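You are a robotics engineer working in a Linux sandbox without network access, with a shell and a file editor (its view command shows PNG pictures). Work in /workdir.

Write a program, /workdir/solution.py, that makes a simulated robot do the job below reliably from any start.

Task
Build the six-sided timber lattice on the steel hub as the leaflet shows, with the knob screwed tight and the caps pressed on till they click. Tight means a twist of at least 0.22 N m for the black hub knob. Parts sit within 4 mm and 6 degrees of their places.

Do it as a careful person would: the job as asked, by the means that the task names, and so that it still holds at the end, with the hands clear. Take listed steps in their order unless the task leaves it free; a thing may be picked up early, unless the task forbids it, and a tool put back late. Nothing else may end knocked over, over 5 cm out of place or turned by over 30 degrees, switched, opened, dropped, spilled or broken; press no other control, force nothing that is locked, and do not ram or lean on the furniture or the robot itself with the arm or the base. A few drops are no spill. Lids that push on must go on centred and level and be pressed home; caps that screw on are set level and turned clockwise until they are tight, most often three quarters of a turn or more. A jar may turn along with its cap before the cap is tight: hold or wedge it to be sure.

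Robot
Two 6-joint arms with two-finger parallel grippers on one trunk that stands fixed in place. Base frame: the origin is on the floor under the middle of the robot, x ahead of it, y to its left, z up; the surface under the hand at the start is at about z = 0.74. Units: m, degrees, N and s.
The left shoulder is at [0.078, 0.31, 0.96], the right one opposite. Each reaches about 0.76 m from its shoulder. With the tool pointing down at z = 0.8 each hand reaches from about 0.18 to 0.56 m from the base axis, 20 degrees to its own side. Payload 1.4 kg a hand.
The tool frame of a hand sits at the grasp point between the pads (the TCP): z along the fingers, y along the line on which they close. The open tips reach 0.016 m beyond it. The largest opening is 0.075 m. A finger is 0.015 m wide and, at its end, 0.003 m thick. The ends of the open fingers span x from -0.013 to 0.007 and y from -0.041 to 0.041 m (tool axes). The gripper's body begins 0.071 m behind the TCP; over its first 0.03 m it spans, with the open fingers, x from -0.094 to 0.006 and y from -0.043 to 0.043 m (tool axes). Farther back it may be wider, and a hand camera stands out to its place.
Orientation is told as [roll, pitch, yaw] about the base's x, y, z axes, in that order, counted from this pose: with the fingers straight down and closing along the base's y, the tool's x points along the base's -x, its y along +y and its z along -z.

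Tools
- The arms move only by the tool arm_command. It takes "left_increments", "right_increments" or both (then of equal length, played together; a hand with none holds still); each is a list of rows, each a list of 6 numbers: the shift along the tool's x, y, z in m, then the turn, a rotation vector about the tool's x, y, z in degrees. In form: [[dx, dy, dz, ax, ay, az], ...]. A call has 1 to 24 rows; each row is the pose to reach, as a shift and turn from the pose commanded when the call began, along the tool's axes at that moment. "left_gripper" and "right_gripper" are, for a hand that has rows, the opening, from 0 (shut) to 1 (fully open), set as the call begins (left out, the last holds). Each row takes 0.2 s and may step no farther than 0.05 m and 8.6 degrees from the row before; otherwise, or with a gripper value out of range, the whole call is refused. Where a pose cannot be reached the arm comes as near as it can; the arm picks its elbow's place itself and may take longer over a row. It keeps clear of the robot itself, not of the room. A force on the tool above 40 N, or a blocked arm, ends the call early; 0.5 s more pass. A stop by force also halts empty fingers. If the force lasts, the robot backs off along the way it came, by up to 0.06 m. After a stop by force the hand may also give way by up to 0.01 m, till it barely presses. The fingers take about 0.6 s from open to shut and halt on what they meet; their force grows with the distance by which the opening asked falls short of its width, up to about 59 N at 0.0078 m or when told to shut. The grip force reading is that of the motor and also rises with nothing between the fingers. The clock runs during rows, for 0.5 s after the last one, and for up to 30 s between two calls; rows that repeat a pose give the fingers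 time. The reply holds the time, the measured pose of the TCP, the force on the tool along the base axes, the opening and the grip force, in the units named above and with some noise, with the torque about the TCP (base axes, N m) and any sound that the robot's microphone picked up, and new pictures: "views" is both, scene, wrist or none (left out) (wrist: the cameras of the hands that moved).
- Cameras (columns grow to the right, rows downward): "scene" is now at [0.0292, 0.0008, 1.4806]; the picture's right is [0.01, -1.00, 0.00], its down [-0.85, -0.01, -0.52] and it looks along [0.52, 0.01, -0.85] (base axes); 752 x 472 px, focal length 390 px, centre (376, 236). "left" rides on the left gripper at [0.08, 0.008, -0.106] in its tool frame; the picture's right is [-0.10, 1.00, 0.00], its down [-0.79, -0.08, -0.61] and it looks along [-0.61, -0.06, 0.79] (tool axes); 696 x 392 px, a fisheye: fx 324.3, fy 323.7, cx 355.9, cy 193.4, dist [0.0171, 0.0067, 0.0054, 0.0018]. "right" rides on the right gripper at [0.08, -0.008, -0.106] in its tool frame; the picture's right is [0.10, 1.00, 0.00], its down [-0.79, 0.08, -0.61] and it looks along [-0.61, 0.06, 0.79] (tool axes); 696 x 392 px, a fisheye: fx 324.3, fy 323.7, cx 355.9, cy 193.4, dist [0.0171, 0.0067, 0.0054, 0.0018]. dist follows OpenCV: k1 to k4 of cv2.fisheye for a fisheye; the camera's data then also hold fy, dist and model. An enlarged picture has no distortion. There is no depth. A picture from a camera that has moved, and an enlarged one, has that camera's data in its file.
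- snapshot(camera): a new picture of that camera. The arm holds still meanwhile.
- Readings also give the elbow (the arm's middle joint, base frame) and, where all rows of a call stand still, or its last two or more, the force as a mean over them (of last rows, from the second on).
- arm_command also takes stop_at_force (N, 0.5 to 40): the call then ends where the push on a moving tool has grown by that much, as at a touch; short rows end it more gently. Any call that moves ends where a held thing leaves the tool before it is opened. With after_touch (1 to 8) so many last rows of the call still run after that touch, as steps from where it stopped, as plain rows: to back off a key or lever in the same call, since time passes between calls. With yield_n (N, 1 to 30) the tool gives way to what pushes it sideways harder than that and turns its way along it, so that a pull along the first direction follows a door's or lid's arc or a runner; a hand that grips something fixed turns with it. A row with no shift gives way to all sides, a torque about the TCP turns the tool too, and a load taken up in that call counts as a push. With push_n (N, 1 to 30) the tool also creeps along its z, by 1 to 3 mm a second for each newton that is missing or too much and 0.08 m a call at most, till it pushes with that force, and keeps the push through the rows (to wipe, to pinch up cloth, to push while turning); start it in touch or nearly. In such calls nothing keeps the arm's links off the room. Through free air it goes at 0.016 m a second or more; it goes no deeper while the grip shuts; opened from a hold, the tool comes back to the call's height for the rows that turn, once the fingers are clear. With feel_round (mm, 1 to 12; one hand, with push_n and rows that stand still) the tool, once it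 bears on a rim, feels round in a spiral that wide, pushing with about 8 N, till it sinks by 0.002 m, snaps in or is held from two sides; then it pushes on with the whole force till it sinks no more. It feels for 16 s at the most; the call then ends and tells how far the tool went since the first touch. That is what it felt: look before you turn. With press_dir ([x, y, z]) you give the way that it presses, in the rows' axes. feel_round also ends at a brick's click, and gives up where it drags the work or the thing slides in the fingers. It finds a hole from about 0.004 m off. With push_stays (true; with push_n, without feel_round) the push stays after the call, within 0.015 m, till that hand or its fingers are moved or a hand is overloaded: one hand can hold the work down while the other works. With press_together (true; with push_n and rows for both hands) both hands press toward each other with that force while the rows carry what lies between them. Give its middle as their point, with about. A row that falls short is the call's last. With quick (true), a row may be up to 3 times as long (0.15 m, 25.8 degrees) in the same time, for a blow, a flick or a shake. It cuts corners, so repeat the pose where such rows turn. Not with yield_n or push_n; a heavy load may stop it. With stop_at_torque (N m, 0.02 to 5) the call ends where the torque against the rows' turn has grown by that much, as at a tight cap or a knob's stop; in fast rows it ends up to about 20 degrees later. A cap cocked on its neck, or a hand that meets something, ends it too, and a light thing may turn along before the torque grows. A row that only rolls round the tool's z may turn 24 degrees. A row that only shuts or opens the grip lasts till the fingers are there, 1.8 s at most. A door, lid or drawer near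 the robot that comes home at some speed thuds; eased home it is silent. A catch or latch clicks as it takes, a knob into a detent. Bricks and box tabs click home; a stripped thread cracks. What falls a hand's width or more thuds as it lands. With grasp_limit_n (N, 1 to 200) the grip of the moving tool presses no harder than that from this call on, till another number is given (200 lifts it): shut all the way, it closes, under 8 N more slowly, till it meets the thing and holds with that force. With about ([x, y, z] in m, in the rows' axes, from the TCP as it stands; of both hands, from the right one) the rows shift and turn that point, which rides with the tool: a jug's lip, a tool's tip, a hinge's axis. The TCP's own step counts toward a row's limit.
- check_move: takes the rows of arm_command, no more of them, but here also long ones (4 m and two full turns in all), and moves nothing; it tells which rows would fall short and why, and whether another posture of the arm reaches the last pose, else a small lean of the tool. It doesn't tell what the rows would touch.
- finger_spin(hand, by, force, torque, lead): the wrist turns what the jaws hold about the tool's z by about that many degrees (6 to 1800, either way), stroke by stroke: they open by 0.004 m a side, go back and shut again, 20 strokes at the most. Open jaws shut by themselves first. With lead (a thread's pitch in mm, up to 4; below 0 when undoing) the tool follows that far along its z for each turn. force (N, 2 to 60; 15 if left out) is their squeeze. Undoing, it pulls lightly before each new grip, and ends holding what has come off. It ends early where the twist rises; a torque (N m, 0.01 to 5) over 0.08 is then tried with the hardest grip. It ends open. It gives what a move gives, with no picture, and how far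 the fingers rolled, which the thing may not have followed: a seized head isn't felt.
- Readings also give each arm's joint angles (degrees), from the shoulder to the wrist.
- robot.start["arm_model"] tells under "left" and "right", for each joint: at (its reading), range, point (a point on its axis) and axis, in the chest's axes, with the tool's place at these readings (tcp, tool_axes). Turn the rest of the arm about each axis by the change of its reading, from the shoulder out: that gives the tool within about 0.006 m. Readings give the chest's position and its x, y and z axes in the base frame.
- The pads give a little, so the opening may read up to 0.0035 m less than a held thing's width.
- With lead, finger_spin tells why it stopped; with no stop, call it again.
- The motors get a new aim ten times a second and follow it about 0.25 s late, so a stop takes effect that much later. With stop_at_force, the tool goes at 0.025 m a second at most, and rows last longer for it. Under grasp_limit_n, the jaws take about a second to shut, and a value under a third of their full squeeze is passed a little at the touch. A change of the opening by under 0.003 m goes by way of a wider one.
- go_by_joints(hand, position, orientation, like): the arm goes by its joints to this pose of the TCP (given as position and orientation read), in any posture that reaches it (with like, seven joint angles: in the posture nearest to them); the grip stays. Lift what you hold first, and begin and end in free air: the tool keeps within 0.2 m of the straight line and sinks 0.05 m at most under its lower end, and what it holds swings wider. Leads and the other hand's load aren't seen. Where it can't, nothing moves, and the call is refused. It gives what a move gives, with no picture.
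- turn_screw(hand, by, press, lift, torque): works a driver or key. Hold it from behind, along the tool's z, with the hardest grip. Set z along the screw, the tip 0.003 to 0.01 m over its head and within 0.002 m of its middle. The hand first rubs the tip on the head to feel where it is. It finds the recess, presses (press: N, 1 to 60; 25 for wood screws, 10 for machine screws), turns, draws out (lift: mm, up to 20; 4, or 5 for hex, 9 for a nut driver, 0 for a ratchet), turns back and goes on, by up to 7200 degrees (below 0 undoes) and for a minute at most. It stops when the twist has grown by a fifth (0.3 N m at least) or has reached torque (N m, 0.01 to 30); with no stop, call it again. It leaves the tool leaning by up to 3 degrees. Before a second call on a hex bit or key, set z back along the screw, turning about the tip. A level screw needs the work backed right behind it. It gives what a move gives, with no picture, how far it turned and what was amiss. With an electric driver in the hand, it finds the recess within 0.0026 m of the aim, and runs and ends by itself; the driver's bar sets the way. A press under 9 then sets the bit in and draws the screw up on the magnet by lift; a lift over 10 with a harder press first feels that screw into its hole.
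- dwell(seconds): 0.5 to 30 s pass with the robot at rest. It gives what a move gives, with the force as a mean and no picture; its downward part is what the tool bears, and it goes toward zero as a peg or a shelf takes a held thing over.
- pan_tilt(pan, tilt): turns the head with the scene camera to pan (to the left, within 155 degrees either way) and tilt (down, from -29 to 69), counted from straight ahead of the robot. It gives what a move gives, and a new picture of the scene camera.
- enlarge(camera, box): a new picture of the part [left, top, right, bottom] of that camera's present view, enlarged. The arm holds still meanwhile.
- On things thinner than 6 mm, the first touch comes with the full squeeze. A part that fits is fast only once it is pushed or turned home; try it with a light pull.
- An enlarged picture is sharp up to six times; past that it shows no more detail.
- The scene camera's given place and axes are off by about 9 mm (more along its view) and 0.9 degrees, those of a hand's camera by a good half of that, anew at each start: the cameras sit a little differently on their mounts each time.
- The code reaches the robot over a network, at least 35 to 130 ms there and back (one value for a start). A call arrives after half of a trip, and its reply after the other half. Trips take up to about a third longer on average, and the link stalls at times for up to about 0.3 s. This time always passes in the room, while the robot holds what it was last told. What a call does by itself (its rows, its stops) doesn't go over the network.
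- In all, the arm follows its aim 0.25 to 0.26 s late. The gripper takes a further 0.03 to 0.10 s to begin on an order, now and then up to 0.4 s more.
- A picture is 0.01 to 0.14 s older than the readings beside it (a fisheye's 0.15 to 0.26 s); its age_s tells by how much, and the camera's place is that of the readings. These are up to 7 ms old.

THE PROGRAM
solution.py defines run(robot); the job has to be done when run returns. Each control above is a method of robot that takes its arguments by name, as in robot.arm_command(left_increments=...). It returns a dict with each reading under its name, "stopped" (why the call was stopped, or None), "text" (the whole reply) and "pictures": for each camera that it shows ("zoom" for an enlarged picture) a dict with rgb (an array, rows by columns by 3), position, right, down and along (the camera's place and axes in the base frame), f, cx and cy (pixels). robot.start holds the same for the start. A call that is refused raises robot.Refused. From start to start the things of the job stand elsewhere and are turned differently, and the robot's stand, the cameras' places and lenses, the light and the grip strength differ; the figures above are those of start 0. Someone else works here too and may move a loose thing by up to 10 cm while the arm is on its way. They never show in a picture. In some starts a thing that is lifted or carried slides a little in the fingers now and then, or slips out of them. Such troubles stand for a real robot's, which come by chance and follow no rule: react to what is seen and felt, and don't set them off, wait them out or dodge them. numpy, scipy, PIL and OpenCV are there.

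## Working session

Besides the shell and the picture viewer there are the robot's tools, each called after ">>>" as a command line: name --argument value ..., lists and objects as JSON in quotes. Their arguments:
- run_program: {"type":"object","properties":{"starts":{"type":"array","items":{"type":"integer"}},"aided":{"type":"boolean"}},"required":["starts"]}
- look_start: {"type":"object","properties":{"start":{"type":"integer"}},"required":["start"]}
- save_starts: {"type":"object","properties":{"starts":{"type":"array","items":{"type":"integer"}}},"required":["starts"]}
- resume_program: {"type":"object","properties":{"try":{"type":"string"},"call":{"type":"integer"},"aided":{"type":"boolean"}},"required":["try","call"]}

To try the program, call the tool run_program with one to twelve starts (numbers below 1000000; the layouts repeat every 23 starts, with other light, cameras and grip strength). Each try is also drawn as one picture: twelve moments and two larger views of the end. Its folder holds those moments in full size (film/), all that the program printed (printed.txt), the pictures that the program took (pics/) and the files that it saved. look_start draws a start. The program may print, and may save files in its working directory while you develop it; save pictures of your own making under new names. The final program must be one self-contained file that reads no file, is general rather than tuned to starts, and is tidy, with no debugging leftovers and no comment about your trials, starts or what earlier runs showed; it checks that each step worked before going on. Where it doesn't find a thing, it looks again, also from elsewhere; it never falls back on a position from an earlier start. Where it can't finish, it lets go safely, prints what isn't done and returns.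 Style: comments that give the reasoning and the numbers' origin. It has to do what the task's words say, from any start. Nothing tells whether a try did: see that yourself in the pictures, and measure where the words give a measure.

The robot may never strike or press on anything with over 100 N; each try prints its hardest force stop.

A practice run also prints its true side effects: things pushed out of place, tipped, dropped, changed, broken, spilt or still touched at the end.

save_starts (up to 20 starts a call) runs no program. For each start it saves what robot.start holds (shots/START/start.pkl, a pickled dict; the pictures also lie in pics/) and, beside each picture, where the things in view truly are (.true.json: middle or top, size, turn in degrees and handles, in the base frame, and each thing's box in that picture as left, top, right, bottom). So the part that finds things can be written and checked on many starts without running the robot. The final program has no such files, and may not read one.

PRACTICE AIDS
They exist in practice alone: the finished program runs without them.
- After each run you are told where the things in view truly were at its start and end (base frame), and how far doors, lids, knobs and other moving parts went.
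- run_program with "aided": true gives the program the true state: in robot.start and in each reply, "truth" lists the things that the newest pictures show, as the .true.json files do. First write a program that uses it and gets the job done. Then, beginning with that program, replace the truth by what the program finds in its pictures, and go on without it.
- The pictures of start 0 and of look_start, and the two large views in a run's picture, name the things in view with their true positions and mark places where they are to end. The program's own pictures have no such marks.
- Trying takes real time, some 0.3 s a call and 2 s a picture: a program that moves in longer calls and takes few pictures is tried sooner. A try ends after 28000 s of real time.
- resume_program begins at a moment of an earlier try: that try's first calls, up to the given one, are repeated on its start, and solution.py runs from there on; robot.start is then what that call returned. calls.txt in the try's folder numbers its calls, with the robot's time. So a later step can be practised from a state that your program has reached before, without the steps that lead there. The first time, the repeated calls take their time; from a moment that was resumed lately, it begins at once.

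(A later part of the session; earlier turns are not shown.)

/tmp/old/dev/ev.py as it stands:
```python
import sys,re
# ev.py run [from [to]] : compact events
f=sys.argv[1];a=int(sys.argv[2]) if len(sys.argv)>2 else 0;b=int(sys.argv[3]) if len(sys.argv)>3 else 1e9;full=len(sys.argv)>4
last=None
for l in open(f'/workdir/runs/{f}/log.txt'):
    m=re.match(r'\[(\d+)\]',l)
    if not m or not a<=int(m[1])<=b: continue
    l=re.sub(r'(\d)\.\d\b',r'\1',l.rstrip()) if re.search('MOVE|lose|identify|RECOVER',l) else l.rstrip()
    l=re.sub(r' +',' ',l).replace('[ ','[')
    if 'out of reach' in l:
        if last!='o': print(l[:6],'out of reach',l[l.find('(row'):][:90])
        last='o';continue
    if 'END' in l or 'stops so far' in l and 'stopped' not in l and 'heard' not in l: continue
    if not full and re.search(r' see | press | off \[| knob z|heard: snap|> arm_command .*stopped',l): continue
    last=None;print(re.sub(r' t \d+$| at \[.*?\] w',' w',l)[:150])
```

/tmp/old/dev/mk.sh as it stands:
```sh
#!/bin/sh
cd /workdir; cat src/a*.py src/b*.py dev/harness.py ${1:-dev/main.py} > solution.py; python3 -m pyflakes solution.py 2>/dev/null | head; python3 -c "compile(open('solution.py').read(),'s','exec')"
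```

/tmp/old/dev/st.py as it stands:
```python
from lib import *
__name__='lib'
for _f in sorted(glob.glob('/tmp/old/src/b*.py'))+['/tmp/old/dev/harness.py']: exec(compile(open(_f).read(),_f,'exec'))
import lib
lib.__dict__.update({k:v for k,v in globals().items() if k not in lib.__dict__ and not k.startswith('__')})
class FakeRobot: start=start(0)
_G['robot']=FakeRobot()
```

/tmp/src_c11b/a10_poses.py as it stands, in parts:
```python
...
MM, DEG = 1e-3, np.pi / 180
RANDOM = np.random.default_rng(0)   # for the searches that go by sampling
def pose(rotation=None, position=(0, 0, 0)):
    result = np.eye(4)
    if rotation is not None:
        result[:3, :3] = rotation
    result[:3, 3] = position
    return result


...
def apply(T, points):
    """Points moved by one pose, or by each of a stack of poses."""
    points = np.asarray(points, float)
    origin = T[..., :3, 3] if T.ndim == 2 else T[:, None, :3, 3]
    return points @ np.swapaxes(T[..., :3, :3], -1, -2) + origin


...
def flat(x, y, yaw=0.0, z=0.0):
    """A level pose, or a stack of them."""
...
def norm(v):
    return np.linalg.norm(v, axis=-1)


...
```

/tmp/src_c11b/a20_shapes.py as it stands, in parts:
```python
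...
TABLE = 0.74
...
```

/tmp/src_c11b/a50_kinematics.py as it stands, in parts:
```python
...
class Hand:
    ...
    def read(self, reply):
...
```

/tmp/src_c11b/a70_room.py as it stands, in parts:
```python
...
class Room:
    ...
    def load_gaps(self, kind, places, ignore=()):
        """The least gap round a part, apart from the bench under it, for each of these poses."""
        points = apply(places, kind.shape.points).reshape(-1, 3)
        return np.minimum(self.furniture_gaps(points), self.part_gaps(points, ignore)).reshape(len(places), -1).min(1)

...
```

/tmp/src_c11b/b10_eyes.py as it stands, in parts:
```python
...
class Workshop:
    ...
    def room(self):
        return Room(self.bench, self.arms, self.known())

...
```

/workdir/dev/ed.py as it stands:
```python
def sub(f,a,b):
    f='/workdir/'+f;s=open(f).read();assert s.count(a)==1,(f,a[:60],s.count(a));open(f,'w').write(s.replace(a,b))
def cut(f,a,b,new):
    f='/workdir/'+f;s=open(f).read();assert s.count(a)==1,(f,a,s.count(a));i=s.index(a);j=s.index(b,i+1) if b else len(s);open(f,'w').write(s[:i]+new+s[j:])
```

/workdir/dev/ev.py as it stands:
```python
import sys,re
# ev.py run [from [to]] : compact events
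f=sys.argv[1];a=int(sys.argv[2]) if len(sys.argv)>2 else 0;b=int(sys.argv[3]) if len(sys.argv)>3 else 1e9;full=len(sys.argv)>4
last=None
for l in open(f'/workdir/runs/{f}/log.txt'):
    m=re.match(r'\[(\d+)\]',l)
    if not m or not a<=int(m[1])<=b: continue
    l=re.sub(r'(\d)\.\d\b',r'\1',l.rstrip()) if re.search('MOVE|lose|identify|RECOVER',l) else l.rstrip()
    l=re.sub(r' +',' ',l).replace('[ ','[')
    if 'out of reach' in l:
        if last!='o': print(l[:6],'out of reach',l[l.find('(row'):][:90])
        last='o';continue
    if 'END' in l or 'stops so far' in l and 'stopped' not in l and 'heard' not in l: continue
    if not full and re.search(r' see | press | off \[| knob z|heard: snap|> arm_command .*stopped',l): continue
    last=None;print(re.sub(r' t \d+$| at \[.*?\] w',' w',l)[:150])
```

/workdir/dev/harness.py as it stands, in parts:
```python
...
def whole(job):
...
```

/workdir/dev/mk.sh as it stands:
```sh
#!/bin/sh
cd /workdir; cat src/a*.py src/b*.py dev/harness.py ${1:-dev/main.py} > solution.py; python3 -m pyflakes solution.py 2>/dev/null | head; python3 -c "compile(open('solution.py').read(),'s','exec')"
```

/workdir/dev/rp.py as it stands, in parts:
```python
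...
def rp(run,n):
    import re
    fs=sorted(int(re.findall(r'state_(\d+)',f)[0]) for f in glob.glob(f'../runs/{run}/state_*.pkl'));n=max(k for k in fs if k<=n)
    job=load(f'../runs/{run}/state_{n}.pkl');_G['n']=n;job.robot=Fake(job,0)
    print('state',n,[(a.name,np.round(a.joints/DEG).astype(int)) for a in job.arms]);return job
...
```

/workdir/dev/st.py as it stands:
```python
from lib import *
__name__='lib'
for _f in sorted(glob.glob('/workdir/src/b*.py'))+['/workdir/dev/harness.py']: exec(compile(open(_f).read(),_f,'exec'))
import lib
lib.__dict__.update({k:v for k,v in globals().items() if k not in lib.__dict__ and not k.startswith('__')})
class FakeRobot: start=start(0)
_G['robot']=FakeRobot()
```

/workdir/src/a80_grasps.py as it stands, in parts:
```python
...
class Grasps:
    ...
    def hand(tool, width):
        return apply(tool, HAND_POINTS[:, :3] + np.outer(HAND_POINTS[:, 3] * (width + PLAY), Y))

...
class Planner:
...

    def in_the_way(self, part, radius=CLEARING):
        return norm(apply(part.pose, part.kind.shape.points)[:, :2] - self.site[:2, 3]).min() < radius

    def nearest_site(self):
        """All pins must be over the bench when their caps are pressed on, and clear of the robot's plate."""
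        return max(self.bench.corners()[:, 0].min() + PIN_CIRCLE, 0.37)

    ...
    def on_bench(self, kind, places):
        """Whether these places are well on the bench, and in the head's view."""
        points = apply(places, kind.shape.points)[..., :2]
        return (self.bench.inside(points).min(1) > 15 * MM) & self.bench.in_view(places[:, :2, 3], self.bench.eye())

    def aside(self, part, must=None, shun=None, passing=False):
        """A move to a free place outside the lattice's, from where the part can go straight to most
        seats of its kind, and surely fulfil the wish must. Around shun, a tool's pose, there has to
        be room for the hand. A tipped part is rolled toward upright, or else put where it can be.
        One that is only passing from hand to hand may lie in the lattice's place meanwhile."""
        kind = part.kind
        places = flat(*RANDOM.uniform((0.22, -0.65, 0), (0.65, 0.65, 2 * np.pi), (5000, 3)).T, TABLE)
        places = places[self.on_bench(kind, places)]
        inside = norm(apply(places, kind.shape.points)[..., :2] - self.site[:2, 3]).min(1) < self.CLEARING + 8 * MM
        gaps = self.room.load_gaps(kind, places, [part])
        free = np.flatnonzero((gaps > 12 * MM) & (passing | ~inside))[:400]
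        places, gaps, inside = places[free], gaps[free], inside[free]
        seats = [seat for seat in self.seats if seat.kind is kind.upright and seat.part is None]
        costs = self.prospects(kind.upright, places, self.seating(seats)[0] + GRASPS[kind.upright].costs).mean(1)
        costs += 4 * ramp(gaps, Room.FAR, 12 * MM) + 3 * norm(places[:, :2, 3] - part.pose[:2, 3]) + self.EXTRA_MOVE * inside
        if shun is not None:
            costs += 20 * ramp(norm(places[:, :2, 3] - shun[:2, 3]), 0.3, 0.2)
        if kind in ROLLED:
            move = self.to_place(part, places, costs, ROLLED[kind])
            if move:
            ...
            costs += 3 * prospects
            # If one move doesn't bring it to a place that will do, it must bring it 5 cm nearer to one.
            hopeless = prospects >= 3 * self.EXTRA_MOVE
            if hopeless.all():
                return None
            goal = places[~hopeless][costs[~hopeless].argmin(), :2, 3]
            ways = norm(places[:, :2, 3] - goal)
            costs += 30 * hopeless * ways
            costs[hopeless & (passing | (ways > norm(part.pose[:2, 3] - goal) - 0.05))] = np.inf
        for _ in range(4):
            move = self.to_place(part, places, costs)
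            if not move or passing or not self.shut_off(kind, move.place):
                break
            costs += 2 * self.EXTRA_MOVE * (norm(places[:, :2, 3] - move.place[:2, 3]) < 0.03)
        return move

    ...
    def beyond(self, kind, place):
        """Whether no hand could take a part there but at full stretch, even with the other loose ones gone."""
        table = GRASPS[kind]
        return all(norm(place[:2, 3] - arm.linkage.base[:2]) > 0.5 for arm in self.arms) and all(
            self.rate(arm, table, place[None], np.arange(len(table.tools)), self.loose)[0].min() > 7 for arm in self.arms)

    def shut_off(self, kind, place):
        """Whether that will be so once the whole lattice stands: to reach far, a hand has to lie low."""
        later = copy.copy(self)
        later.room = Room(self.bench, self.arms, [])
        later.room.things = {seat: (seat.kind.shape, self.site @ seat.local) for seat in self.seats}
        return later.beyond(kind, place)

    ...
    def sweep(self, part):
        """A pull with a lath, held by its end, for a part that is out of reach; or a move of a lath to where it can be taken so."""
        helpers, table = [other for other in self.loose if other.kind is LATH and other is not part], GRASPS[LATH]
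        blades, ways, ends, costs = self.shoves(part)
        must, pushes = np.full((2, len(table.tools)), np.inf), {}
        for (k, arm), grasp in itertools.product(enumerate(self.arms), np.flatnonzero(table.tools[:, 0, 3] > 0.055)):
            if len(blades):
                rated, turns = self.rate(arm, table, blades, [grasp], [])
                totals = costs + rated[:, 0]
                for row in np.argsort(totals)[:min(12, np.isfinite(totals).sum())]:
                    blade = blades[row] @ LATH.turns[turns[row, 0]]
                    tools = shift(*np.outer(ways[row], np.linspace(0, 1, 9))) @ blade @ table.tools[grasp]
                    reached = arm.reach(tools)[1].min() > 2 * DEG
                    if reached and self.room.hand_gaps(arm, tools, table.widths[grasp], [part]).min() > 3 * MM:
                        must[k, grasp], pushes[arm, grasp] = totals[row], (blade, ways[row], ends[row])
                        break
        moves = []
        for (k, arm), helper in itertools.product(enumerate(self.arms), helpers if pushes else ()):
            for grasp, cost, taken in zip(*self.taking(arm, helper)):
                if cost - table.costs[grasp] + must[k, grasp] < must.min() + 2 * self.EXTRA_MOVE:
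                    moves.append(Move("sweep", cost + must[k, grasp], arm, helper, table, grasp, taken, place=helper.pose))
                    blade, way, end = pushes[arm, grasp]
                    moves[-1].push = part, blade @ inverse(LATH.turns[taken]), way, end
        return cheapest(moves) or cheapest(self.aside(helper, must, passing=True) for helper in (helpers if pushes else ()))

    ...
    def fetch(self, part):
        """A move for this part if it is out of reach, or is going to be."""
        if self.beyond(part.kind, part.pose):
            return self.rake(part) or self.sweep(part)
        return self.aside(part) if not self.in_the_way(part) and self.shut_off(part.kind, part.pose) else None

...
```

View /tmp/m.png

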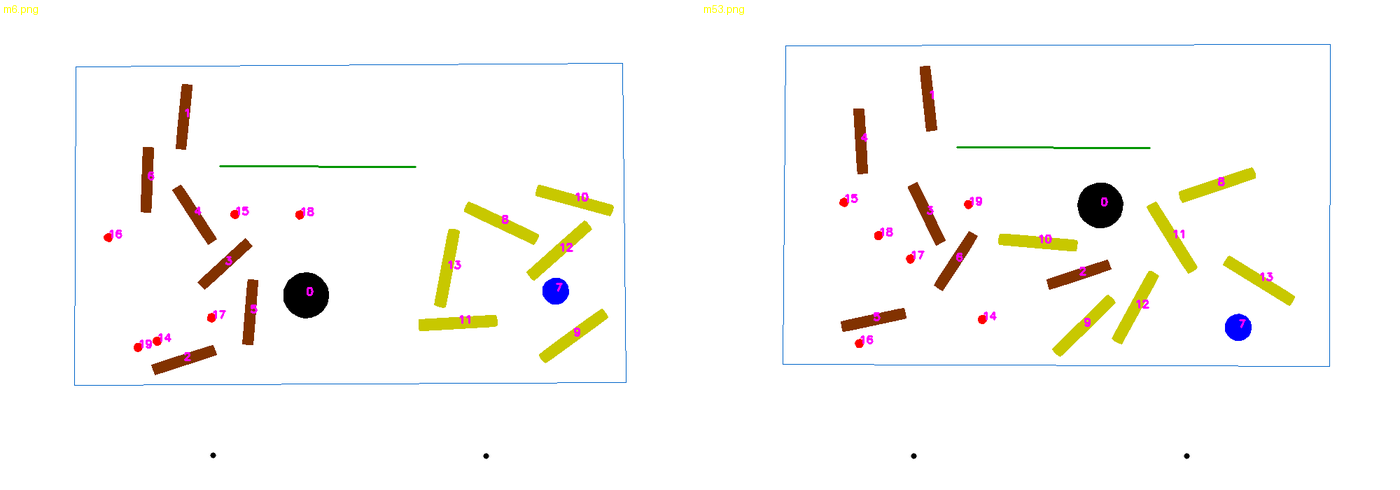

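```bash
cd /workdir/dev; export PYTHONPATH=$PYTHONPATH:. OMP_NUM_THREADS=1; (python3 t_fetch.py cap 0 30; python3 t_fetch.py knob 0 20) > /tmp/f0.txt 2>&1 & python3 t_fetch.py lath 0 40 > /tmp/f1.txt 2>&1; wait; sort -k3,3 -k6 /tmp/f0.txt /tmp/f1.txt | cut -d' ' -f1,2,3,6- | paste - - - ; cd ..; python3 dev/ev.py 035_start98 100 146 1; sed -n 108,118p runs/035_start98/calls.txt | cut -c1-260; cat runs/035_start98/printed.txt
```

```text
ok 18 cap 680/-51 > SW562/-55	ok 29 cap 688/-154 SW605/-140	ok 20 cap 702/175 SW555/-175
ok 11 cap 703/-174 SW549/-158	ok 25 cap 704/75 > SW542/87	ok 22 cap 707/-101 > SW594/-110
ok 13 cap 707/56 SW629/59	ok 0 cap 709/-33 > SW615/-21	ok 27 cap 713/-165 > SW554/-154
ok 5 cap 713/153 > SW561/134	ok 26 cap 714/-119 > SW544/-115	ok 8 cap 721/2 SW619/-12
ok 28 cap 722/-122 SW632/-116	ok 16 cap 730/5 > SW566/-1	ok 14 cap 733/142 SW580/123
ok 15 cap 736/37 SW599/24	ok 21 cap 739/143 SW598/130	ok 10 cap 741/171 SW587/173
ok 19 cap 753/127 > SW617/115	ok 24 cap 755/-50 > SW607/-57	ok 6 cap 756/133 > SW585/104
ok 9 cap 758/151 SW607/151	ok 1 cap 761/-78 SW622/-61	ok 12 cap 763/127 > SW598/124
ok 3 cap 766/-122 > SW597/-134	ok 17 cap 768/-59 > SW613/-61	ok 23 cap 773/-146 > SW619/-131
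ok 2 cap 773/-28 SW613/-29	ok 7 cap 777/-20 SW625/-10	ok 4 cap 779/119 > SW622/128
ok 14 knob 588/-132	ok 15 knob 594/-159	ok 6 knob 602/-118
ok 16 knob 635/-130	ok 5 knob 640/110	ok 13 knob 657/91 SW634/101
ok 4 knob 658/-28	ok 9 knob 672/18 SW640/0	ok 0 knob 674/-174 SW640/-164
ok 7 knob 679/117 SW640/121	ok 18 knob 680/-40 SW643/-44	ok 8 knob 680/22 SW641/8
FAIL 19 knob 687/-172	ok 11 knob 689/-22 SW659/-9	ok 17 knob 689/119 SW647/122
ok 12 knob 694/98 SW656/108	FAIL 2 knob 696/129	FAIL 3 knob 697/106
ok 10 knob 704/-52 SW658/-59	FAIL 1 knob 717/-133 SW695/-127	ok 23 lath 670/25
ok 25 lath 670/37	ok 9 lath 672/18	ok 34 lath 672/84 SW646/119
ok 0 lath 674/-174	ok 18 lath 680/-40 ~610/-40	ok 26 lath 681/-175
ok 22 lath 683/50 ~613/50	ok 33 lath 685/137 ~650/135	ok 4 lath 685/145
ok 7 lath 688/95 SW577/141	ok 11 lath 689/-22	ok 17 lath 689/119 SW607/146
ok 15 lath 693/-43 ~623/-43	ok 19 lath 702/157	ok 20 lath 703/-168
ok 10 lath 704/-52 SW657/-29	ok 21 lath 705/-165	ok 29 lath 713/-131 SW690/-160
ok 12 lath 718/-142 SW654/-142	ok 8 lath 722/0	ok 13 lath 723/51 SW681/22
ok 27 lath 732/-143 SW687/-138 ~647/-138	ok 5 lath 732/138 SW704/119 SW613/170	ok 30 lath 733/132 SW640/154
ok 3 lath 733/40 SW667/52 ~632/54	ok 1 lath 733/8	ok 24 lath 735/62 SW696/-14
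ok 38 lath 737/-139 SW695/-171	ok 36 lath 739/-27 SW666/-19	ok 31 lath 739/130 SW662/162
ok 37 lath 742/8	ok 35 lath 743/-103 SW665/-144	ok 39 lath 743/-68 SW718/-90 SW642/-33
ok 14 lath 743/15 SW650/23	ok 2 lath 743/5 SW701/15	ok 28 lath 745/-132 SW682/-128 ~647/-126 ~586/-129
ok 16 lath 751/-30 SW666/-29	ok 32 lath 755/-117 SW719/-113 SW703/-112 SW682/-119 SW663/-152	ok 6 lath 756/153 SW711/168
[100] identify scene lath True [638 -227 740] [638 -227 740 0 0 52]
[100] ROUND step 2 missing [] hub [401.0 60.7 19.7] skews []
[100] MOVE mount spoke 2 left seat 0 from [560 182 740] lean 0 tilt 12 w 22 cost 0 w
[102] see h81 s92 c84 s89 l96 l80 l77 k86 | arm [-0.3 -1.5 0.3] hub [0.3 -0.0] 0.7s
[103] see h79 s91 c81 s94 l96 l93 k87 | arm [0.1 0.5 0.1] hub [0.0 0.1] 0.6s
[107] see S91 h77 c89 c89 c86 s95 c90 l94 s97 s89 l96 | arm [-0.2 0.2 0.1] hub [0.1 0.2] held [0.5 -0.1 -0.8 -0.0 -0.2 -0.4] 1.0s
[109] see S90 h74 c83 c88 c87 c91 l93 s93 s83 | arm [-0.2 0.2 0.1] hub [-0.0 -0.1] held [0.1 0.0 -0.1 0.0 -0.0 0.0] 0.8s
[109] lined off [-0.2 -0.4 18.1 -0.0 -0.1 -0.1] F [-1.1 -0.4 -0.7] op 21.4
[111] press 4 0 dz 6.8 F [-2.0 1.5 5.8]
[112] press 5 0.006 dz 6.5 F [2.0 -1.3 6.4]
[113] > arm_command stops so far: 1, the hardest at 40 N | stopped in row 20 (left hand): the force on the tool passed its limit at 40 N (the readings
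[113] SETBACK the left arm was stopped: stopped in row 20 (left hand): the force on the tool passed its limit at 40 N (the readings are from after the
[113] RECOVER spoke held True op 21 at [488 90 739]
[116] see S95 c85 c86 c87 c84 s87 s99 s93 s95 | arm [-0.8 -0.4 0.4] hub [-0.0 0.1] held [0.3 -0.0 -0.1 -0.1 -0.2 0.2] 0.8s
[124] ROUND step 2 missing [] hub [401.2 60.8 19.7] skews []
[124] MOVE mount spoke 1 left seat 4 from [356 550 740] lean 0 tilt 0 w 22 cost 0 w
[126] see s91 s89 l81 s89 c88 | arm [-0.8 -0.0 0.2] hub [-0.2 -0.2] 0.6s
[127] see s92 s94 l92 s92 c89 | arm [-0.1 -0.2 0.1] hub [-0.0 -0.1] 0.5s
[133] see S61 h81 l86 l76 l92 | arm [-0.8 -0.3 -0.3] hub [0.4 0.1] held [-0.8 0.2 -1.8 0.3 2.5 0.3] 0.8s
[135] see S73 h74 l79 l79 l86 l99 | arm [-0.6 -0.3 -0.3] hub [0.0 0.0] held [-0.3 0.0 -1.0 0.3 0.7 -0.1] 0.8s
[138] lined off [-0.3 0.2 18.2 0.2 -0.1 -0.2] F [-0.1 0.1 -0.7] op 21.1
[140] press 4 0 dz 1.0 F [1.2 -1.1 3.3]
[141] see S79 h73 l84 l89 l95 | arm [0.0 0.4 -0.3] hub [-0.0 -0.1] held [-0.2 -0.1 -0.9 0.0 0.7 -0.1] 0.6s
[142] slid off [0.7 -0.0 0.8 -0.1 0.3 0.1] F [0.7 0.0 0.5] op 21.1
[146] see s89 h86 l85 l89 l90 l90 | arm [0.1 -0.1 0.5] hub [-0.1 -0.0] 0.7s
[146] after off [-0.1 -0.7 -0.0 -0.1 -0.1 -0.6] F [-0.2 -0.2 0.6] op 35.6
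[146] MOVE mount spoke 5 left seat 0 from [335 463 740] lean 0 tilt 0 w 22 cost 0 w
108 272.1 s arm_command
109 273.9 s arm_command
110 276.5 s arm_command
111 277.9 s arm_command
112 282.9 s arm_command
113 287.5 s arm_command
114 288.5 s arm_command
115 290.9 s arm_command
116 295.6 s arm_command
117 299.1 s arm_command
118 300.1 s arm_command
Setback: the left arm was stopped: stopped in row 20 (left hand): the force on the tool passed its limit at 40 N (the readings are from after the stop); the commanded pose is now the measured one.
Setback: the right arm was stopped: stopped in row 11 (right hand): the held thing left the tool; the commanded pose is now the measured one.
Setback: the right arm was stopped: stopped in row 1 (right hand): the held thing left the tool; the commanded pose is now the measured one.
calls 724 t 1724.8 cpu 247 MB 255 seated 19 skews [1.6 1.5 1.6 1.3 1.2 1.1] []
```

```bash
cd /workdir; sh dev/mk.sh; python3 dev/names.py solution.py; cd dev; export PYTHONPATH=$PYTHONPATH:. OMP_NUM_THREADS=1
(python3 t_plan.py a 0,0 2,2 4,4 6,6 8,8 10,10; timeout 380 python3 t_rand.py 12 61 $(seq 100 2 140)) > /tmp/r0.txt 2>&1 & (python3 t_plan.py a 1,1 3,3 5,5 7,7 9,9 11,11; timeout 380 python3 t_rand.py $(seq 101 2 141)) > /tmp/r1.txt 2>&1; wait; grep -hv '^R' /tmp/r0.txt /tmp/r1.txt; grep -c '^R' /tmp/r0.txt /tmp/r1.txt; grep -h '!!\|Error' /tmp/r0.txt /tmp/r1.txt;  cat /tmp/r0.txt /tmp/r1.txt | sed 's/\[.*\]//' | awk '$2>29'
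```

```text
attrs? ['Refused', '__self__', '_reconstructor', 'as_matrix', 'as_rotvec', 'basename', 'default_rng', 'equations', 'format_exc', 'from_euler', 'from_matrix', 'getrusage', 'head_hues', 'ru_maxrss', 'suppress']
unused? ['carry', 'mount', 'persistent_id', 'persistent_load', 'random', 'reducer_override', 'rel', 'run', 'screw']
0,0 [42  2] 30 t1+24/5 lR>9 lLSW-5(s765>674) sL>5/46 lR>5 hR>0 sL1 sL1 sL1 sR1 sL10/36 sL>9/46 sL1 kR>3 kR1 lR1 lR1 lR2/36 lR0 lR0 lR>6/46 lL0 cL1 cL1 cL1 cL>7/46 cR1 cL>6/46 cL2 cL>7/46 cR2
2,2 [37 -2] 26 t1+12/2 lR>5 lR>2 lR>2 cL>1 cR>1 hL>1 sR1 sL1 sL1 sL1 sL1 sL>10/54 sL1 kR0 lR0 lR1 lR2 lR0 lR0 lR2 cR1 cL1 cL2 cL3/36 cL3 cL3
4,4 [43  4] 28 t1+12/1 lR~1 lR>2 lR>3 cL>1 hL>1 sL1 sL0 sL0 sL1 sL>10/46 sL1 sR>12/60 sL1 kR>12 kR1 lR1 lL2/36 lR4 lR1 lR2/36 lR>11/46 lR2/36 cL1 cL1 cL2 cL2 cL3/36 cL8/36
6,6 [40  6] 23 t1+8/1 lR~0 lR~2/36 lR>5 hL>0 sL0 sL1 sL1 sL1 sL1/36 sL9 kR1 lR0 lR1 lL4 lR1 lR1 lR3/36 cL1 cL1 cL1 cL2 cL3/36 cL3
8,8 [37 10] 25 t1+10/2 lR~5/46 sL>3 sR>3 cL>1 hL>0 sL0 sL0 sL1 sL0 sL1 sR2 kR2 lR1 lR2/36 lR5/36 lR0 lR2 lR>16/46 lL1 cL1 cL1 cL1 cL1 cL1 cR3/36
10,10 [37 -6] 27 t1+10/1 lR~3/46 lR>2 lR>2 lL>10/46 lR>4 hL>0 sL1 sL1 sL1 sL1 sL>10/36 sL1 sL>10/54 sL1 kR2 lR0 lR0 lR1 lL0 lR0 lR3/36 cL1 cL1 cL1 cL1 cL3/36 cL3/36
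1,1 [37 -4] 24 t1+9/1 lR>2 lR>2 lR>4 lR>4 hL>0 sL0 sL1 sL1 sL1 sL1 sL3/36 kR1 lR0 lR0 lR1 lR0 lR1 lR3 cL1 cL1 cL1 cL3/36 cL3/36 cL3
3,3 [38 10] 24 t1+9/1 lR>3 lL>2 lL>4/36 hL>0 sL0 sL0 sL1 sL2 sL2/36 sL>7 sL1 kR2 lL0 lR1 lL1 lR0 lL0 lR0 cL1 cL1 cL1 cL1 cL1 cL2
5,5 [37  8] 24 t1+8/1 lL>3 lL>3 lL>3 hL>0 sL1 sL1 sL1 sL1 sL1 sL>9/46 sL0 kR1 lL0 lR1 lR2 lL0 lR0 lL1 cL1 cL1 cL1 cL1 cL1 cL3/36
7,7 [37  4] 25 t1+10/1 lR>2 lL>3 lR>2 hL>0 sL0 sL0 sL0 sL1 sL1 sL>4/46 sL0 kR>4/46 kL0 lR0 lL0 lR1 lR1 lR2 lR4/36 cL1 cL1 cL1 cL2 cL2 cL3/36
9,9 [38 -6] 28 t1+21/6 lL>5 lLSW-8(s697>606) lR~2/36 lR~4/36 cL>1 cR>1 hR>0 sR0 sL1 sR1/36 sL0 sR1 sL>9/46 sL1 kR>1 kR0 lR0 lL1 lR1 lR0 lR1 lR12 cL1 cR1 cL1 cR2 cL2 cL2
11,11 [37 10] 28 t1+15/3 lR~2 lR~3/36 lR~6 lL>3 cL>1 hR>1 sL1 sL1 sL3 sL0 sL0 sL1 kR2 lR0 lL0 lR1 lR>30/46 lR1 lR>29/46 lR2/36 lR7/36 cL1 cL1 cL1 cL1 cL3/36 cL>5/46 cL1
/tmp/r0.txt:23
/tmp/r1.txt:21
R105 [43 12] 19 t1+18/5 lR>12 lLSW-3(s768>630) sL>15/60 lR~3/36 lL>5 cL>1 cR>2 cR>1 cR>1 hR>1 sL0 sL0 sL0 sR1 sL1 sL>8/46 sL0 kR>94/36 !!knob r0.61 a-2 n[0, 3]
0,0  30 t1+24/5 lR>9 lLSW-5(s765>674) sL>5/46 lR>5 hR>0 sL1 sL1 sL1 sR1 sL10/36 sL>9/46 sL1 kR>3 kR1 lR1 lR1 lR2/36 lR0 lR0 lR>6/46 lL0 cL1 cL1 cL1 cL>7/46 cR1 cL>6/46 cL2 cL>7/46 cR2
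R112  31 t1+12/1 lR~6/46 lR~3/36 lR~2/36 lL~4/46 lL~6/36 lR>4 lL~4 lL>5 lL>8 hL>0 sL1 sL9 sL0 sL0 sL3 sL>6/36 sL1 kR1 lL0 lR2/36 lR3 lL0 lR0 lR1 cL1 cL1 cL1 cL2 cL3/36 cL>7/46 cR2
R135  30 t1+11/1 lL~7/46 lR~6/36 lR~7/36 lL>7/36 lR~5 lR~2 lR>4 lL>5 lR>5 hL>1 sL1 sL1 sL1 sL1 sL1 sL>9/46 sL1 kR0 lL0 lR0 lR4/36 lR1 lR1 lR2/36 cL1 cL1 cL2 cL2 cL2 cL3/36
R141  30 t1+19/2 sL>2 cL>1 cR>1 cL>2 hR>1 sL0 sL1 sL1 sL2/36 sL>8/36 sL1 sL>7/36 sL1 kR1 lR0 lR2/36 lR>12/46 lL0 lR1 lR3/36 lR>11/46 lR2/36 cR1 cL1 cL1 cL1 cL>5/46 cL2 cL>7/46 cR2
```

```bash
cd /workdir; cat > /tmp/e6.py <<'EOF'
from ed import *
f='src/a80_grasps.py'
cut(f,'    def in_the_way(self, part, radius=CLEARING):','    def nearest_site(','''    def off_site(self, kind, places):
        """How near a part in this place, or in each of these, comes to the lattice's middle."""
        return norm(apply(places, kind.shape.points)[..., :2] - self.site[:2, 3]).min(-1)

    def in_the_way(self, part, radius=CLEARING):
        return self.off_site(part.kind, part.pose) < radius

''')
cut(f,'    def aside(self, part, must=None','        places, gaps, inside = places[free]','''    def aside(self, part, must=None, shun=None):
        """A move to a free place outside the lattice's, from where the part can go straight to most
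        seats of its kind. If it must fulfil a wish from there, it is taken again at once, so a place
        inside will do at a pinch. Around shun, a tool's pose, there has to be room for the hand.
        A tipped part is rolled toward upright, or else put where it can be."""
        kind = part.kind
        places = flat(*RANDOM.uniform((0.22, -0.65, 0), (0.65, 0.65, 2 * np.pi), (5000, 3)).T, TABLE)
        places = places[self.on_bench(kind, places)]
        gaps, inside = self.room.load_gaps(kind, places, [part]), self.off_site(kind, places) < self.CLEARING + 8 * MM
        free = np.flatnonzero((gaps > 12 * MM) & (~inside | (must is not None)))[:400]
''')
sub(f,'costs[hopeless & (passing | (ways > norm(part.pose[:2, 3] - goal) - 0.05))] = np.inf','costs[hopeless & (ways > norm(part.pose[:2, 3] - goal) - 0.05)] = np.inf')
sub(f,'if not move or passing or not self.shut_off','if not move or not self.shut_off')
sub(f,'self.aside(helper, must, passing=True)','self.aside(helper, must)')
sub(f,'''        """Whether that will be so once the whole lattice stands: to reach far, a hand has to lie low."""''','''        """Whether that will be so once the whole lattice stands in front of it: to reach far, a hand has to lie low."""''')
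sub(f,'        return later.beyond(kind, place)','        return self.off_site(kind, place) > self.CLEARING and later.beyond(kind, place)')
sub(f,'if not self.in_the_way(part) and self.shut_off(part.kind, part.pose) else None','if self.shut_off(part.kind, part.pose) else None')
EOF
PYTHONPATH=$PYTHONPATH:dev python3 /tmp/e6.py; cd dev; export PYTHONPATH=$PYTHONPATH:. OMP_NUM_THREADS=1
(timeout 560 python3 t_rand.py 105 12 61 $(seq 142 2 240)) > /tmp/r0.txt 2>&1 & (timeout 560 python3 t_rand.py $(seq 143 2 241)) > /tmp/r1.txt 2>&1; wait; head -3 /tmp/r0.txt; grep -c '^R' /tmp/r0.txt /tmp/r1.txt; grep -h '!!\|Error' /tmp/r0.txt /tmp/r1.txt;  cat /tmp/r0.txt /tmp/r1.txt | sed 's/\[.*\]//' | awk '$2>30'; grep -h '>[3-9][0-9]' /tmp/r0.txt /tmp/r1.txt
```

```text
R105 [43 12] 32 t1+23/5 lR>12 lLSW-3(s768>630) sL>13/60 lR~3/36 lR>5 cL>1 cR>2 cR>1 cL>1 hR>1 sL0 sL0 sR0 sL0 sL1 sL>8/36 sL0 kR>18 kL1 lR0 lR1 lL3/36 lR0 lR11/36 lR>18/46 lL2/36 cL1 cL1 cR1 cL1 cR2 cL2
R12 [43 -8] 25 t1+10/1 cR>4/46 lR>7/36 lR>4 cR>2 hR>0 sR0 sL2/36 sL0 sL1 sL1 sL>14/54 sR1 kR0 lR0 lR1 lR2/36 lR0 lR0 lL1 cR1 cL1 cL1 cR1 cL3/36 cL3/36
R61 [41  6] 27 t1+14/2 lLSW4(s760>706) lR>5 lR>5 lL>5 cL>1 hL>1 sL0 sL0 sL0 sL1 sL2/36 sL>13/60 sL1 kR1 lR0 lL0 lR1 lR0 lR1 lR2/36 cL1 cL1 cL1 cL2 cL2 cL>6/46 cR2
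/tmp/r0.txt:41
/tmp/r1.txt:43
R105  32 t1+23/5 lR>12 lLSW-3(s768>630) sL>13/60 lR~3/36 lR>5 cL>1 cR>2 cR>1 cL>1 hR>1 sL0 sL0 sR0 sL0 sL1 sL>8/36 sL0 kR>18 kL1 lR0 lR1 lL3/36 lR0 lR11/36 lR>18/46 lL2/36 cL1 cL1 cR1 cL1 cR2 cL2
R199  31 t1+13/2 lR~8/36 lR~3/46 lR~5/36 lR~4/36 lR~6/36 lR~0 lR>2 lR>1 cR>3/36 hR>0 sL0 sL1 sL1 sL1 sR>7 sR0 sL1 kR0 lR0 lR0 lR4/36 lR0 lR>16 lR2 lR2/36 cL1 cL1 cL2 cL2 cL3/36 cL3/36
R105 [43 12] 32 t1+23/5 lR>12 lLSW-3(s768>630) sL>13/60 lR~3/36 lR>5 cL>1 cR>2 cR>1 cL>1 hR>1 sL0 sL0 sR0 sL0 sL1 sL>8/36 sL0 kR>18 kL1 lR0 lR1 lL3/36 lR0 lR11/36 lR>18/46 lL2/36 cL1 cL1 cR1 cL1 cR2 cL2
R61 [41  6] 27 t1+14/2 lLSW4(s760>706) lR>5 lR>5 lL>5 cL>1 hL>1 sL0 sL0 sL0 sL1 sL2/36 sL>13/60 sL1 kR1 lR0 lL0 lR1 lR0 lR1 lR2/36 cL1 cL1 cL1 cL2 cL2 cL>6/46 cR2
R150 [42  2] 30 t1+22/5 lLSW-7(s745>658) lR~4/46 lL>7/36 lR>5 lR>6/36 hL>0 sL1 sL1 sL1 sL4/36 sL>7 sL0 sL>7/36 sL1 kR1 lR0 lL0 lR0 lR0 lR1 lR4/36 cL1 cL1 cL3/36 cL>5/46 cL1 cL>6/46 cR1 cL>7/46 cR2
R158 [41  4] 25 t1+17/6 lL>6 lLSW-5(s736>641) lR>7/36 lR>11/46 hL>0 sL1 sL1 sL1 sL2 sL7/36 sL>15/54 sL1 kR1 lR0 lR1 lR2/36 lR0 lL0 lR6/36 cL1 cL1 cL1 cL2 cL2 cL3/36
R162 [38  8] 26 t1+13/3 lLSW-8(s729>672) sL>2 lL>2 lL>3 cL>2 hR>1 sL0 sL0 sL1 sL1 sL2/36 sL>10/46 sL1 kL2 lL0 lR0 lR0 lL0 lR1 lR2/36 cL1 cL1 cL1 cL2 cL2 cL3/36
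R166 [37  0] 26 t1+10/1 lR~2/36 lLSW-6(c668>520) lR>3 lR>3 lL>3 lL>5 hL>0 sL0 sL1 sL1 sL1 sL2/36 sL4/36 kR0 lR0 lR1 lR7/36 lL0 lR0 lL1 cL1 cL1 cL1 cL1 cL2 cL3/36
R172 [42 12] 28 t1+19/6 lL>7 lLSW-6(s731>663) cL>2 hL>0 sL0 sL1 sL2/36 sL>8/36 sR0 sL>7/46 sL1 sL>10/54 sL1 kR>5 kL1 lR0 lL1 lR1 lR0 lR3/36 lR>9/46 lL1 cL1 cL1 cL1 cL1 cL3 cL3/36
R182 [37  0] 28 t1+15/3 lLSW-5(s742>672) lR~4/46 lR~7/36 lR~6 lR>3 lR>3 hL>0 sL0 sL1 sL1 sL1 sL2/36 sL>10/54 sL1 kR1 lR0 lR0 lR3/36 lR0 lR5/36 lR4 cL1 cL1 cL1 cL2 cL3/36 cL>8/46 cR1
R184 [39  4] 25 t1+12/2 lLSW-6(s769>618) lR>5 lR>8/36 lL>3 hL>0 sL0 sL0 sL1 sL2 sL11 sL>8/46 sL0 kR1 lL0 lR1 lR2/36 lR0 lR0 lL1 cL1 cL1 cL1 cL2 cL2 cL2
R186 [39 -4] 27 t1+12/2 lR>12/46 lRSW-5(l681>617) kR>0 lR>2 lR>3 hL>0 sL0 sL1 sL1 sL1 sL>9/36 sL1 sL>9/36 sL1 kR0 lR0 lL0 lR1 lR0 lR0 lR5/36 cL1 cL1 cL1 cL2 cL3/36 cL3/36
R196 [37  4] 25 t1+12/2 lLSW-2(s741>667) lL>2 lR>2 hL>1/36 sL1 sL1 sL1 sL2 sL2/36 sL>9/54 sL0 kR>2 kR0 lR0 lL0 lR1 lR1 lR1 lR2 cL1 cL1 cL1 cL2 cL2 cL2
R210 [40  6] 23 t1+11/3 lLSW-8(s750>664) lL>5 hR>0 sL1 sL1 sL1 sL1 sL3/36 sL>8/46 sL0 kR1 lR0 lR0 lL2/36 lL0 lR1 lR1 cL1 cL1 cL1 cL1 cL2 cL2
R179 [43  0] 29 t1+19/3 lLSW5(s765>723) lLSW-5(s723>592) lL>5 lR>10/46 hL>0 sL1 sL1 sL1 sL>9/36 sL1 sL>10/36 sL0 sL>12/54 sL1 kR6 lR0 lR0 lL1 lL0 lR2/36 lR>6/46 lR0 cL1 cL1 cL2 cL2/36 cL7/36 cL>6/46 cR1
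R211 [37 -4] 24 t1+21/2 lR>1 lR>2 cL>1 hR>0 sL1 sL1 sL1 sL1 sL1 sL1 kR0 lR0 lR1 lR3 lRSW-6(l688>569) lR0 lR0 lR3/36 cL1 cL1 cL1 cL1 cR2 cL3/36
R213 [40  0] 28 t1+18/5 lR>9/36 lLSW-5(s752>679) lR>2 lL~4/46 lR>6 hR>0 sL0 sL1 sL2 sL3/36 sL>6 sL1 sL>10/54 sL1 kR0 lR0 lL0 lR1 lR0 lR3 lR5 cL1 cL1 cL1 cL2 cL3/36 cL>7/46 cR2
R225 [37 -4] 29 t1+20/3 lLSW-7(s732>673) lRSW-6(l687>659) lR>7/46 lL>5 lR>4 lR>10/36 hL>0 sL0 sL0 sL1 sL>9 sL1 sL>10/36 sL1 sL>10/54 sL1 kR0 lR1 lR1 lR4/36 lR1 lL2 lL2/36 cL1 cL1 cL1 cL2 cL3/36 cL4/36
```

```bash
cd /workdir; cat dev/mk.sh; cat dev/main.py; sh dev/mk.sh; python3 dev/names.py solution.py; awk 'length>135' src/*.py; cp -r src /tmp/src_b036; cp -r src dev/src_b036; cd dev; export PYTHONPATH=$PYTHONPATH:. OMP_NUM_THREADS=1; tail -25 fake.py
```

```text
#!/bin/sh
cd /workdir; cat src/a*.py src/b*.py dev/harness.py ${1:-dev/main.py} > solution.py; python3 -m pyflakes solution.py 2>/dev/null | head; python3 -c "compile(open('solution.py').read(),'s','exec')"
def run(robot):
    whole(begin(robot))
attrs? ['Refused', '__self__', '_reconstructor', 'as_matrix', 'as_rotvec', 'basename', 'default_rng', 'equations', 'format_exc', 'from_euler', 'from_matrix', 'getrusage', 'head_hues', 'ru_maxrss', 'suppress']
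unused? ['carry', 'mount', 'persistent_id', 'persistent_load', 'random', 'reducer_override', 'rel', 'run', 'screw']
Arm.press=press
class S0:
    def lacks(s,p): return False
def see(self,arm,reply=None):
    self.sight=S0()
    k=self.parts[7]
    if k.seat and k.parent is self.hub: k.anchor=shift(z=-.6*MM)@k.anchor
    return {p:1 for p in self.known()}
Workshop.see=see
def survey(self):
    for a in self.arms: self.park(a)
    for p in self.missing(): p.put(flat(*p.pose[:2,3],heading(p.pose),TABLE),None);p.known=True
    return []
Workshop.survey=survey
dump=lambda *a:None
import lib;lib.dump=dump
def main(s,p):
    B,arms,parts,bench=offline_state(s);R=FakeRobot();R.start=start(s);job=Job(R)
    job.belief.x,job.belief.P=B.x,B.P;bench.camera=job.head;job.bench=bench
    for a,b in zip(job.parts,parts): a.anchor=b.anchor;a.known=True
    for a in job.arms: a.calibrated=True
    job.robot=Fake(job,p);whole(job)
if __name__ in('__main__','lib'):
    import st;st.dump=dump
    random.seed(1);main(int(sys.argv[1]),float(sys.argv[2]))
```

```bash
cd /workdir/dev; export PYTHONPATH=$PYTHONPATH:. OMP_NUM_THREADS=1; (timeout 400 python3 fake.py 0 0.01 > /tmp/fk0.txt 2>&1 &) ; timeout 400 python3 fake.py 9 0.02 > /tmp/fk1.txt 2>&1; sleep 20; for f in /tmp/fk0.txt /tmp/fk1.txt; do grep -c MOVE $f; grep "Error\|HOOKERR\|^calls\|Traceback" $f | head -5; done
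```

```text
1
[6] Traceback (most recent call last):
IndexError: index 222 is out of bounds for axis 0 with size 222
IndexError: index 222 is out of bounds for axis 0 with size 222
calls 6 t 11.3 cpu 3 MB 166 seated 0 skews [] ["the knob isn't tight", "a spoke of step 2 isn't mounted", "a spoke of step 2 isn't mounted"]
1
[5] Traceback (most recent call last):
IndexError: index 222 is out of bounds for axis 0 with size 222
IndexError: index 222 is out of bounds for axis 0 with size 222
calls 5 t 10.200000000000001 cpu 2 MB 154 seated 0 skews [] ["the knob isn't tight", "a spoke of step 2 isn't mounted", "a spoke of step 2 isn't mounted"]
```

```bash
cd /workdir/dev; grep -A22 Traceback /tmp/fk0.txt | head -60
```

```text
[6] Traceback (most recent call last):
  File "/workdir/dev/harness.py", line 114, in whole
    try: job.build()
         ~~~~~~~~~^^
  File "/workdir/src/b30_job.py", line 103, in build
    self.step(fetch=moves <= 15)
    ~~~~~~~~~^^^^^^^^^^^^^^^^^^^
  File "/workdir/dev/harness.py", line 78, in new
    r=old(self,*a,**k)
  File "/workdir/src/b30_job.py", line 53, in step
    getattr(self, move.action)(move)
    ~~~~~~~~~~~~~~~~~~~~~~~~~~^^^^^^
  File "/workdir/src/b20_job.py", line 100, in carry
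    self.take(move)
    ~~~~~~~~~^^^^^^
  File "/workdir/src/b20_job.py", line 59, in take
    self.approach(move)
    ~~~~~~~~~~~~~^^^^^^
  File "/workdir/dev/harness.py", line 78, in new
    r=old(self,*a,**k)
  File "/workdir/src/b20_job.py", line 25, in approach
    view = self.viewpoint(arm, part.pose @ move.grasp, 0.07, [part])
  File "/workdir/src/b10_eyes.py", line 215, in viewpoint
```

```bash
cd /workdir/dev; export PYTHONPATH=$PYTHONPATH:. OMP_NUM_THREADS=1; cat > /tmp/t9.py <<'EOF'
import sys;RUN=sys.argv[1]
exec(open('rp.py').read())
import re
job=rp(RUN,min(int(re.findall(r'state_(\d+)',f)[0]) for f in glob.glob(f'../runs/{RUN}/state_*.pkl')));whole(job)
EOF
timeout 500 python3 /tmp/t9.py 035_start92 > /tmp/fk0.txt 2>&1 & timeout 500 python3 /tmp/t9.py 035_start101 > /tmp/fk1.txt 2>&1; wait; for f in /tmp/fk0.txt /tmp/fk1.txt; do grep -c MOVE $f; grep "Error\|HOOKERR\|^calls\|Traceback\|SETBACK" $f | head -5; done
```

```text
31
[60] SETBACK a joint of the left arm is at its end
calls 383 t 661.8000000000006 cpu 27 MB 632 seated 0 skews [] ["the knob isn't tight", "a spoke of step 2 isn't mounted", "a spoke of step 2 isn't mounted"]
215
[527] SETBACK the spoke can't be brought over its place
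calls 1974 t 4839.000000000009 cpu 116 MB 659 seated 11 skews [-0.9 -0.9 -0.9 -0.9 -0.9 -0.9] ['a knob seems to be over 4 mm off its place', "a lath of step 5 isn't mounted", "a lath of step 5 isn't mounted"]
```

```bash
cd /workdir/dev; grep "MOVE\|SETBACK" /tmp/fk0.txt | cut -c1-170 | head -14;echo; grep "MOVE\|SETBACK" /tmp/fk1.txt | cut -c1-170 | head -8; head -50 fake.py
```

```text
[40] MOVE carry lath 12 right to [388.0  78.1] from [ 410.4 -200.5  740.0] lean 0 tilt 12 at [-2.3  0.0 18.5] w 24 cost 9.2 t 0
[52] MOVE sweep lath 12 left to [388.7  78.4] push spoke [820.6 213.1] -> [719.0 151.4] from [388.7  78.4 740.0] lean 0 tilt 22 at [-79.1   0.0  18.8] w 24 cost -4.8 t 23
[60] SETBACK a joint of the left arm is at its end
[69] MOVE sweep lath 12 left to [618.5 304.7] push spoke [820.6 213.1] -> [719.0 151.4] from [618.5 304.7 740.0] lean 0 tilt 30 at [-65.5   0.0  18.6] w 24 cost -2.5 t 69
[93] MOVE carry spoke 3 left to [486.5 291.2] from [518.8  60.3 740.0] lean 0 tilt 24 at [-10.5  -0.0  25.3] w 22 cost 3.5 t 140.59999999999997
[105] MOVE carry hub 0 right to [417.4  20.0] from [459.5 -93.8 740.0] lean 0 tilt 12 at [-2.2  0.6 42.4] w 8 cost 0.2 t 172.79999999999998
[118] MOVE carry hub 0 left to [417.4  20.0] from [430.6  30.1 740.0] lean 0 tilt 12 at [ 1.1  2.0 42.4] w 8 cost 0.2 t 205.10000000000005
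[131] MOVE carry hub 0 left to [417.4  20.0] from [430.0   9.4 740.0] lean 0 tilt 12 at [ 1.1  2.0 42.4] w 8 cost 0.2 t 235.20000000000007
[141] MOVE carry hub 0 left to [417.4  20.0] from [430.0   9.4 740.0] lean 0 tilt 12 at [ 1.1  2.0 42.4] w 8 cost 0.2 t 252.00000000000009
[151] MOVE carry hub 0 left to [417.4  20.0] from [430.0   9.4 740.0] lean 0 tilt 12 at [ 1.1  2.0 42.4] w 8 cost 0.2 t 268.8000000000001
[161] MOVE carry hub 0 left to [417.4  20.0] from [430.0   9.4 740.0] lean 0 tilt 12 at [ 1.1  2.0 42.4] w 8 cost 0.2 t 285.6000000000002
[171] MOVE carry hub 0 left to [417.4  20.0] from [430.0   9.4 740.0] lean 0 tilt 12 at [ 1.1  2.0 42.4] w 8 cost 0.2 t 302.40000000000026
[181] MOVE carry hub 0 left to [417.4  20.0] from [430.0   9.4 740.0] lean 0 tilt 12 at [ 1.1  2.0 42.4] w 8 cost 0.2 t 319.20000000000033
[191] MOVE carry hub 0 left to [417.4  20.0] from [430.0   9.4 740.0] lean 0 tilt 12 at [ 1.1  2.0 42.4] w 8 cost 0.2 t 336.0000000000004

[39] MOVE carry lath 8 left to [343.0 238.4] from [ 324.5 -159.4  740.0] lean 0 tilt 24 at [ 4.5 -0.0 18.8] w 24 cost 4.6 t 0
[51] MOVE sweep lath 8 left to [343.4 238.0] push spoke [754.9 301.3] -> [663.9 288.6] from [343.4 238.0 740.0] lean 0 tilt 12 at [-62.3   0.0  18.5] w 24 cost -7.7 t 27.
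[71] MOVE rake lath 9 right to [ 583.8 -415.1] from [ 622.9 -423.7  740.0] lean 0 tilt 36 at [ 60.0 -19.5  18.8] w 0 cost 2.5 t 80.7
[79] MOVE rake lath 9 right to [ 583.8 -415.1] from [ 622.9 -423.7  740.0] lean 0 tilt 36 at [ 60.0 -19.5  18.8] w 0 cost 2.5 t 105.3
[87] MOVE rake lath 9 right to [ 583.8 -415.1] from [ 622.9 -423.7  740.0] lean 0 tilt 36 at [ 60.0 -19.5  18.8] w 0 cost 2.5 t 125.69999999999999
[95] MOVE rake lath 9 right to [ 583.8 -415.1] from [ 622.9 -423.7  740.0] lean 0 tilt 36 at [ 60.0 -19.5  18.8] w 0 cost 2.5 t 146.1
[103] MOVE rake lath 9 right to [ 583.8 -415.1] from [ 622.9 -423.7  740.0] lean 0 tilt 36 at [ 60.0 -19.5  18.8] w 0 cost 2.5 t 166.5
[111] MOVE rake lath 9 right to [ 583.8 -415.1] from [ 622.9 -423.7  740.0] lean 0 tilt 36 at [ 60.0 -19.5  18.8] w 0 cost 2.5 t 186.9
from st import *
import random
from st import _G
class Fake:
    class Refused(Exception): pass
    def __init__(s,job,p): s.job=job;s.start=start(0);s.cmd={a.name:a.reading for a in job.arms};s.op={a.name:a.opening for a in job.arms};s.t=0;s.p=p;s.turned=0
    def arm_command(s,**k):
        r={'stopped':None,'text':'','time':s.t,'pictures':{}}
        for a in s.job.arms:
            h=a.name;rows=k.get(h+'_increments');T=a.reading
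            if rows:
                assert len(rows)<=24;s.t+=.5+.2*len(rows)
                s.cmd[h]=a.command@stepped(np.array(rows[-1])*spread(1000,1));T=s.cmd[h]
                if _G.get('tw') is not None or _G.get('pr'): T=_G.get('want',T)
                if h+'_gripper' in k: s.op[h]=k[h+'_gripper']*.075 or (s.job.move.width if s.job.move and s.op[h]>0 else 0)
                if a.held and not a.held.seat and random.random()<s.p:
                    r['stopped']='fake';s.op[h]*=random.random()<.5
                if a.held and a.held.kind is CAP and _G.get('pr'): r['text']='heard: snap'
            j=np.zeros(7);j[a.linkage.used]=a.linkage.angles(T)/DEG
            r.update({h+'_joint angles':j,h+'_orientation':Rotation.from_matrix(T[:3,:3]@FINGERS_DOWN).as_euler('xyz',degrees=True),h+'_position':T[:3,3],h+'_opening':s.op[h],h+'_wrist_force':np.zeros(3),h+'_torque':np.array([0,0,.4])})
        return r
_aim=Arm.aim
def aim(s,reading,lead=0.,push=0.): _G['want']=reading;return _aim(s,reading,lead,push)
Arm.aim=aim
_pr=Arm.press
def press(s,*a,**k):
    _G['pr']=1
    try: return _pr(s,*a,**k)
    finally: _G['pr']=0
Arm.press=press
class S0:
    def lacks(s,p): return False
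def see(self,arm,reply=None):
    self.sight=S0()
    k=self.parts[7]
    if k.seat and k.parent is self.hub: k.anchor=shift(z=-.6*MM)@k.anchor
    return {p:1 for p in self.known()}
Workshop.see=see
def survey(self):
    for a in self.arms: self.park(a)
    for p in self.missing(): p.put(flat(*p.pose[:2,3],heading(p.pose),TABLE),None);p.known=True
    return []
Workshop.survey=survey
dump=lambda *a:None
import lib;lib.dump=dump
def main(s,p):
    B,arms,parts,bench=offline_state(s);R=FakeRobot();R.start=start(s);job=Job(R)
    job.belief.x,job.belief.P=B.x,B.P;bench.camera=job.head;job.bench=bench
    for a,b in zip(job.parts,parts): a.anchor=b.anchor;a.known=True
    for a in job.arms: a.calibrated=True
```

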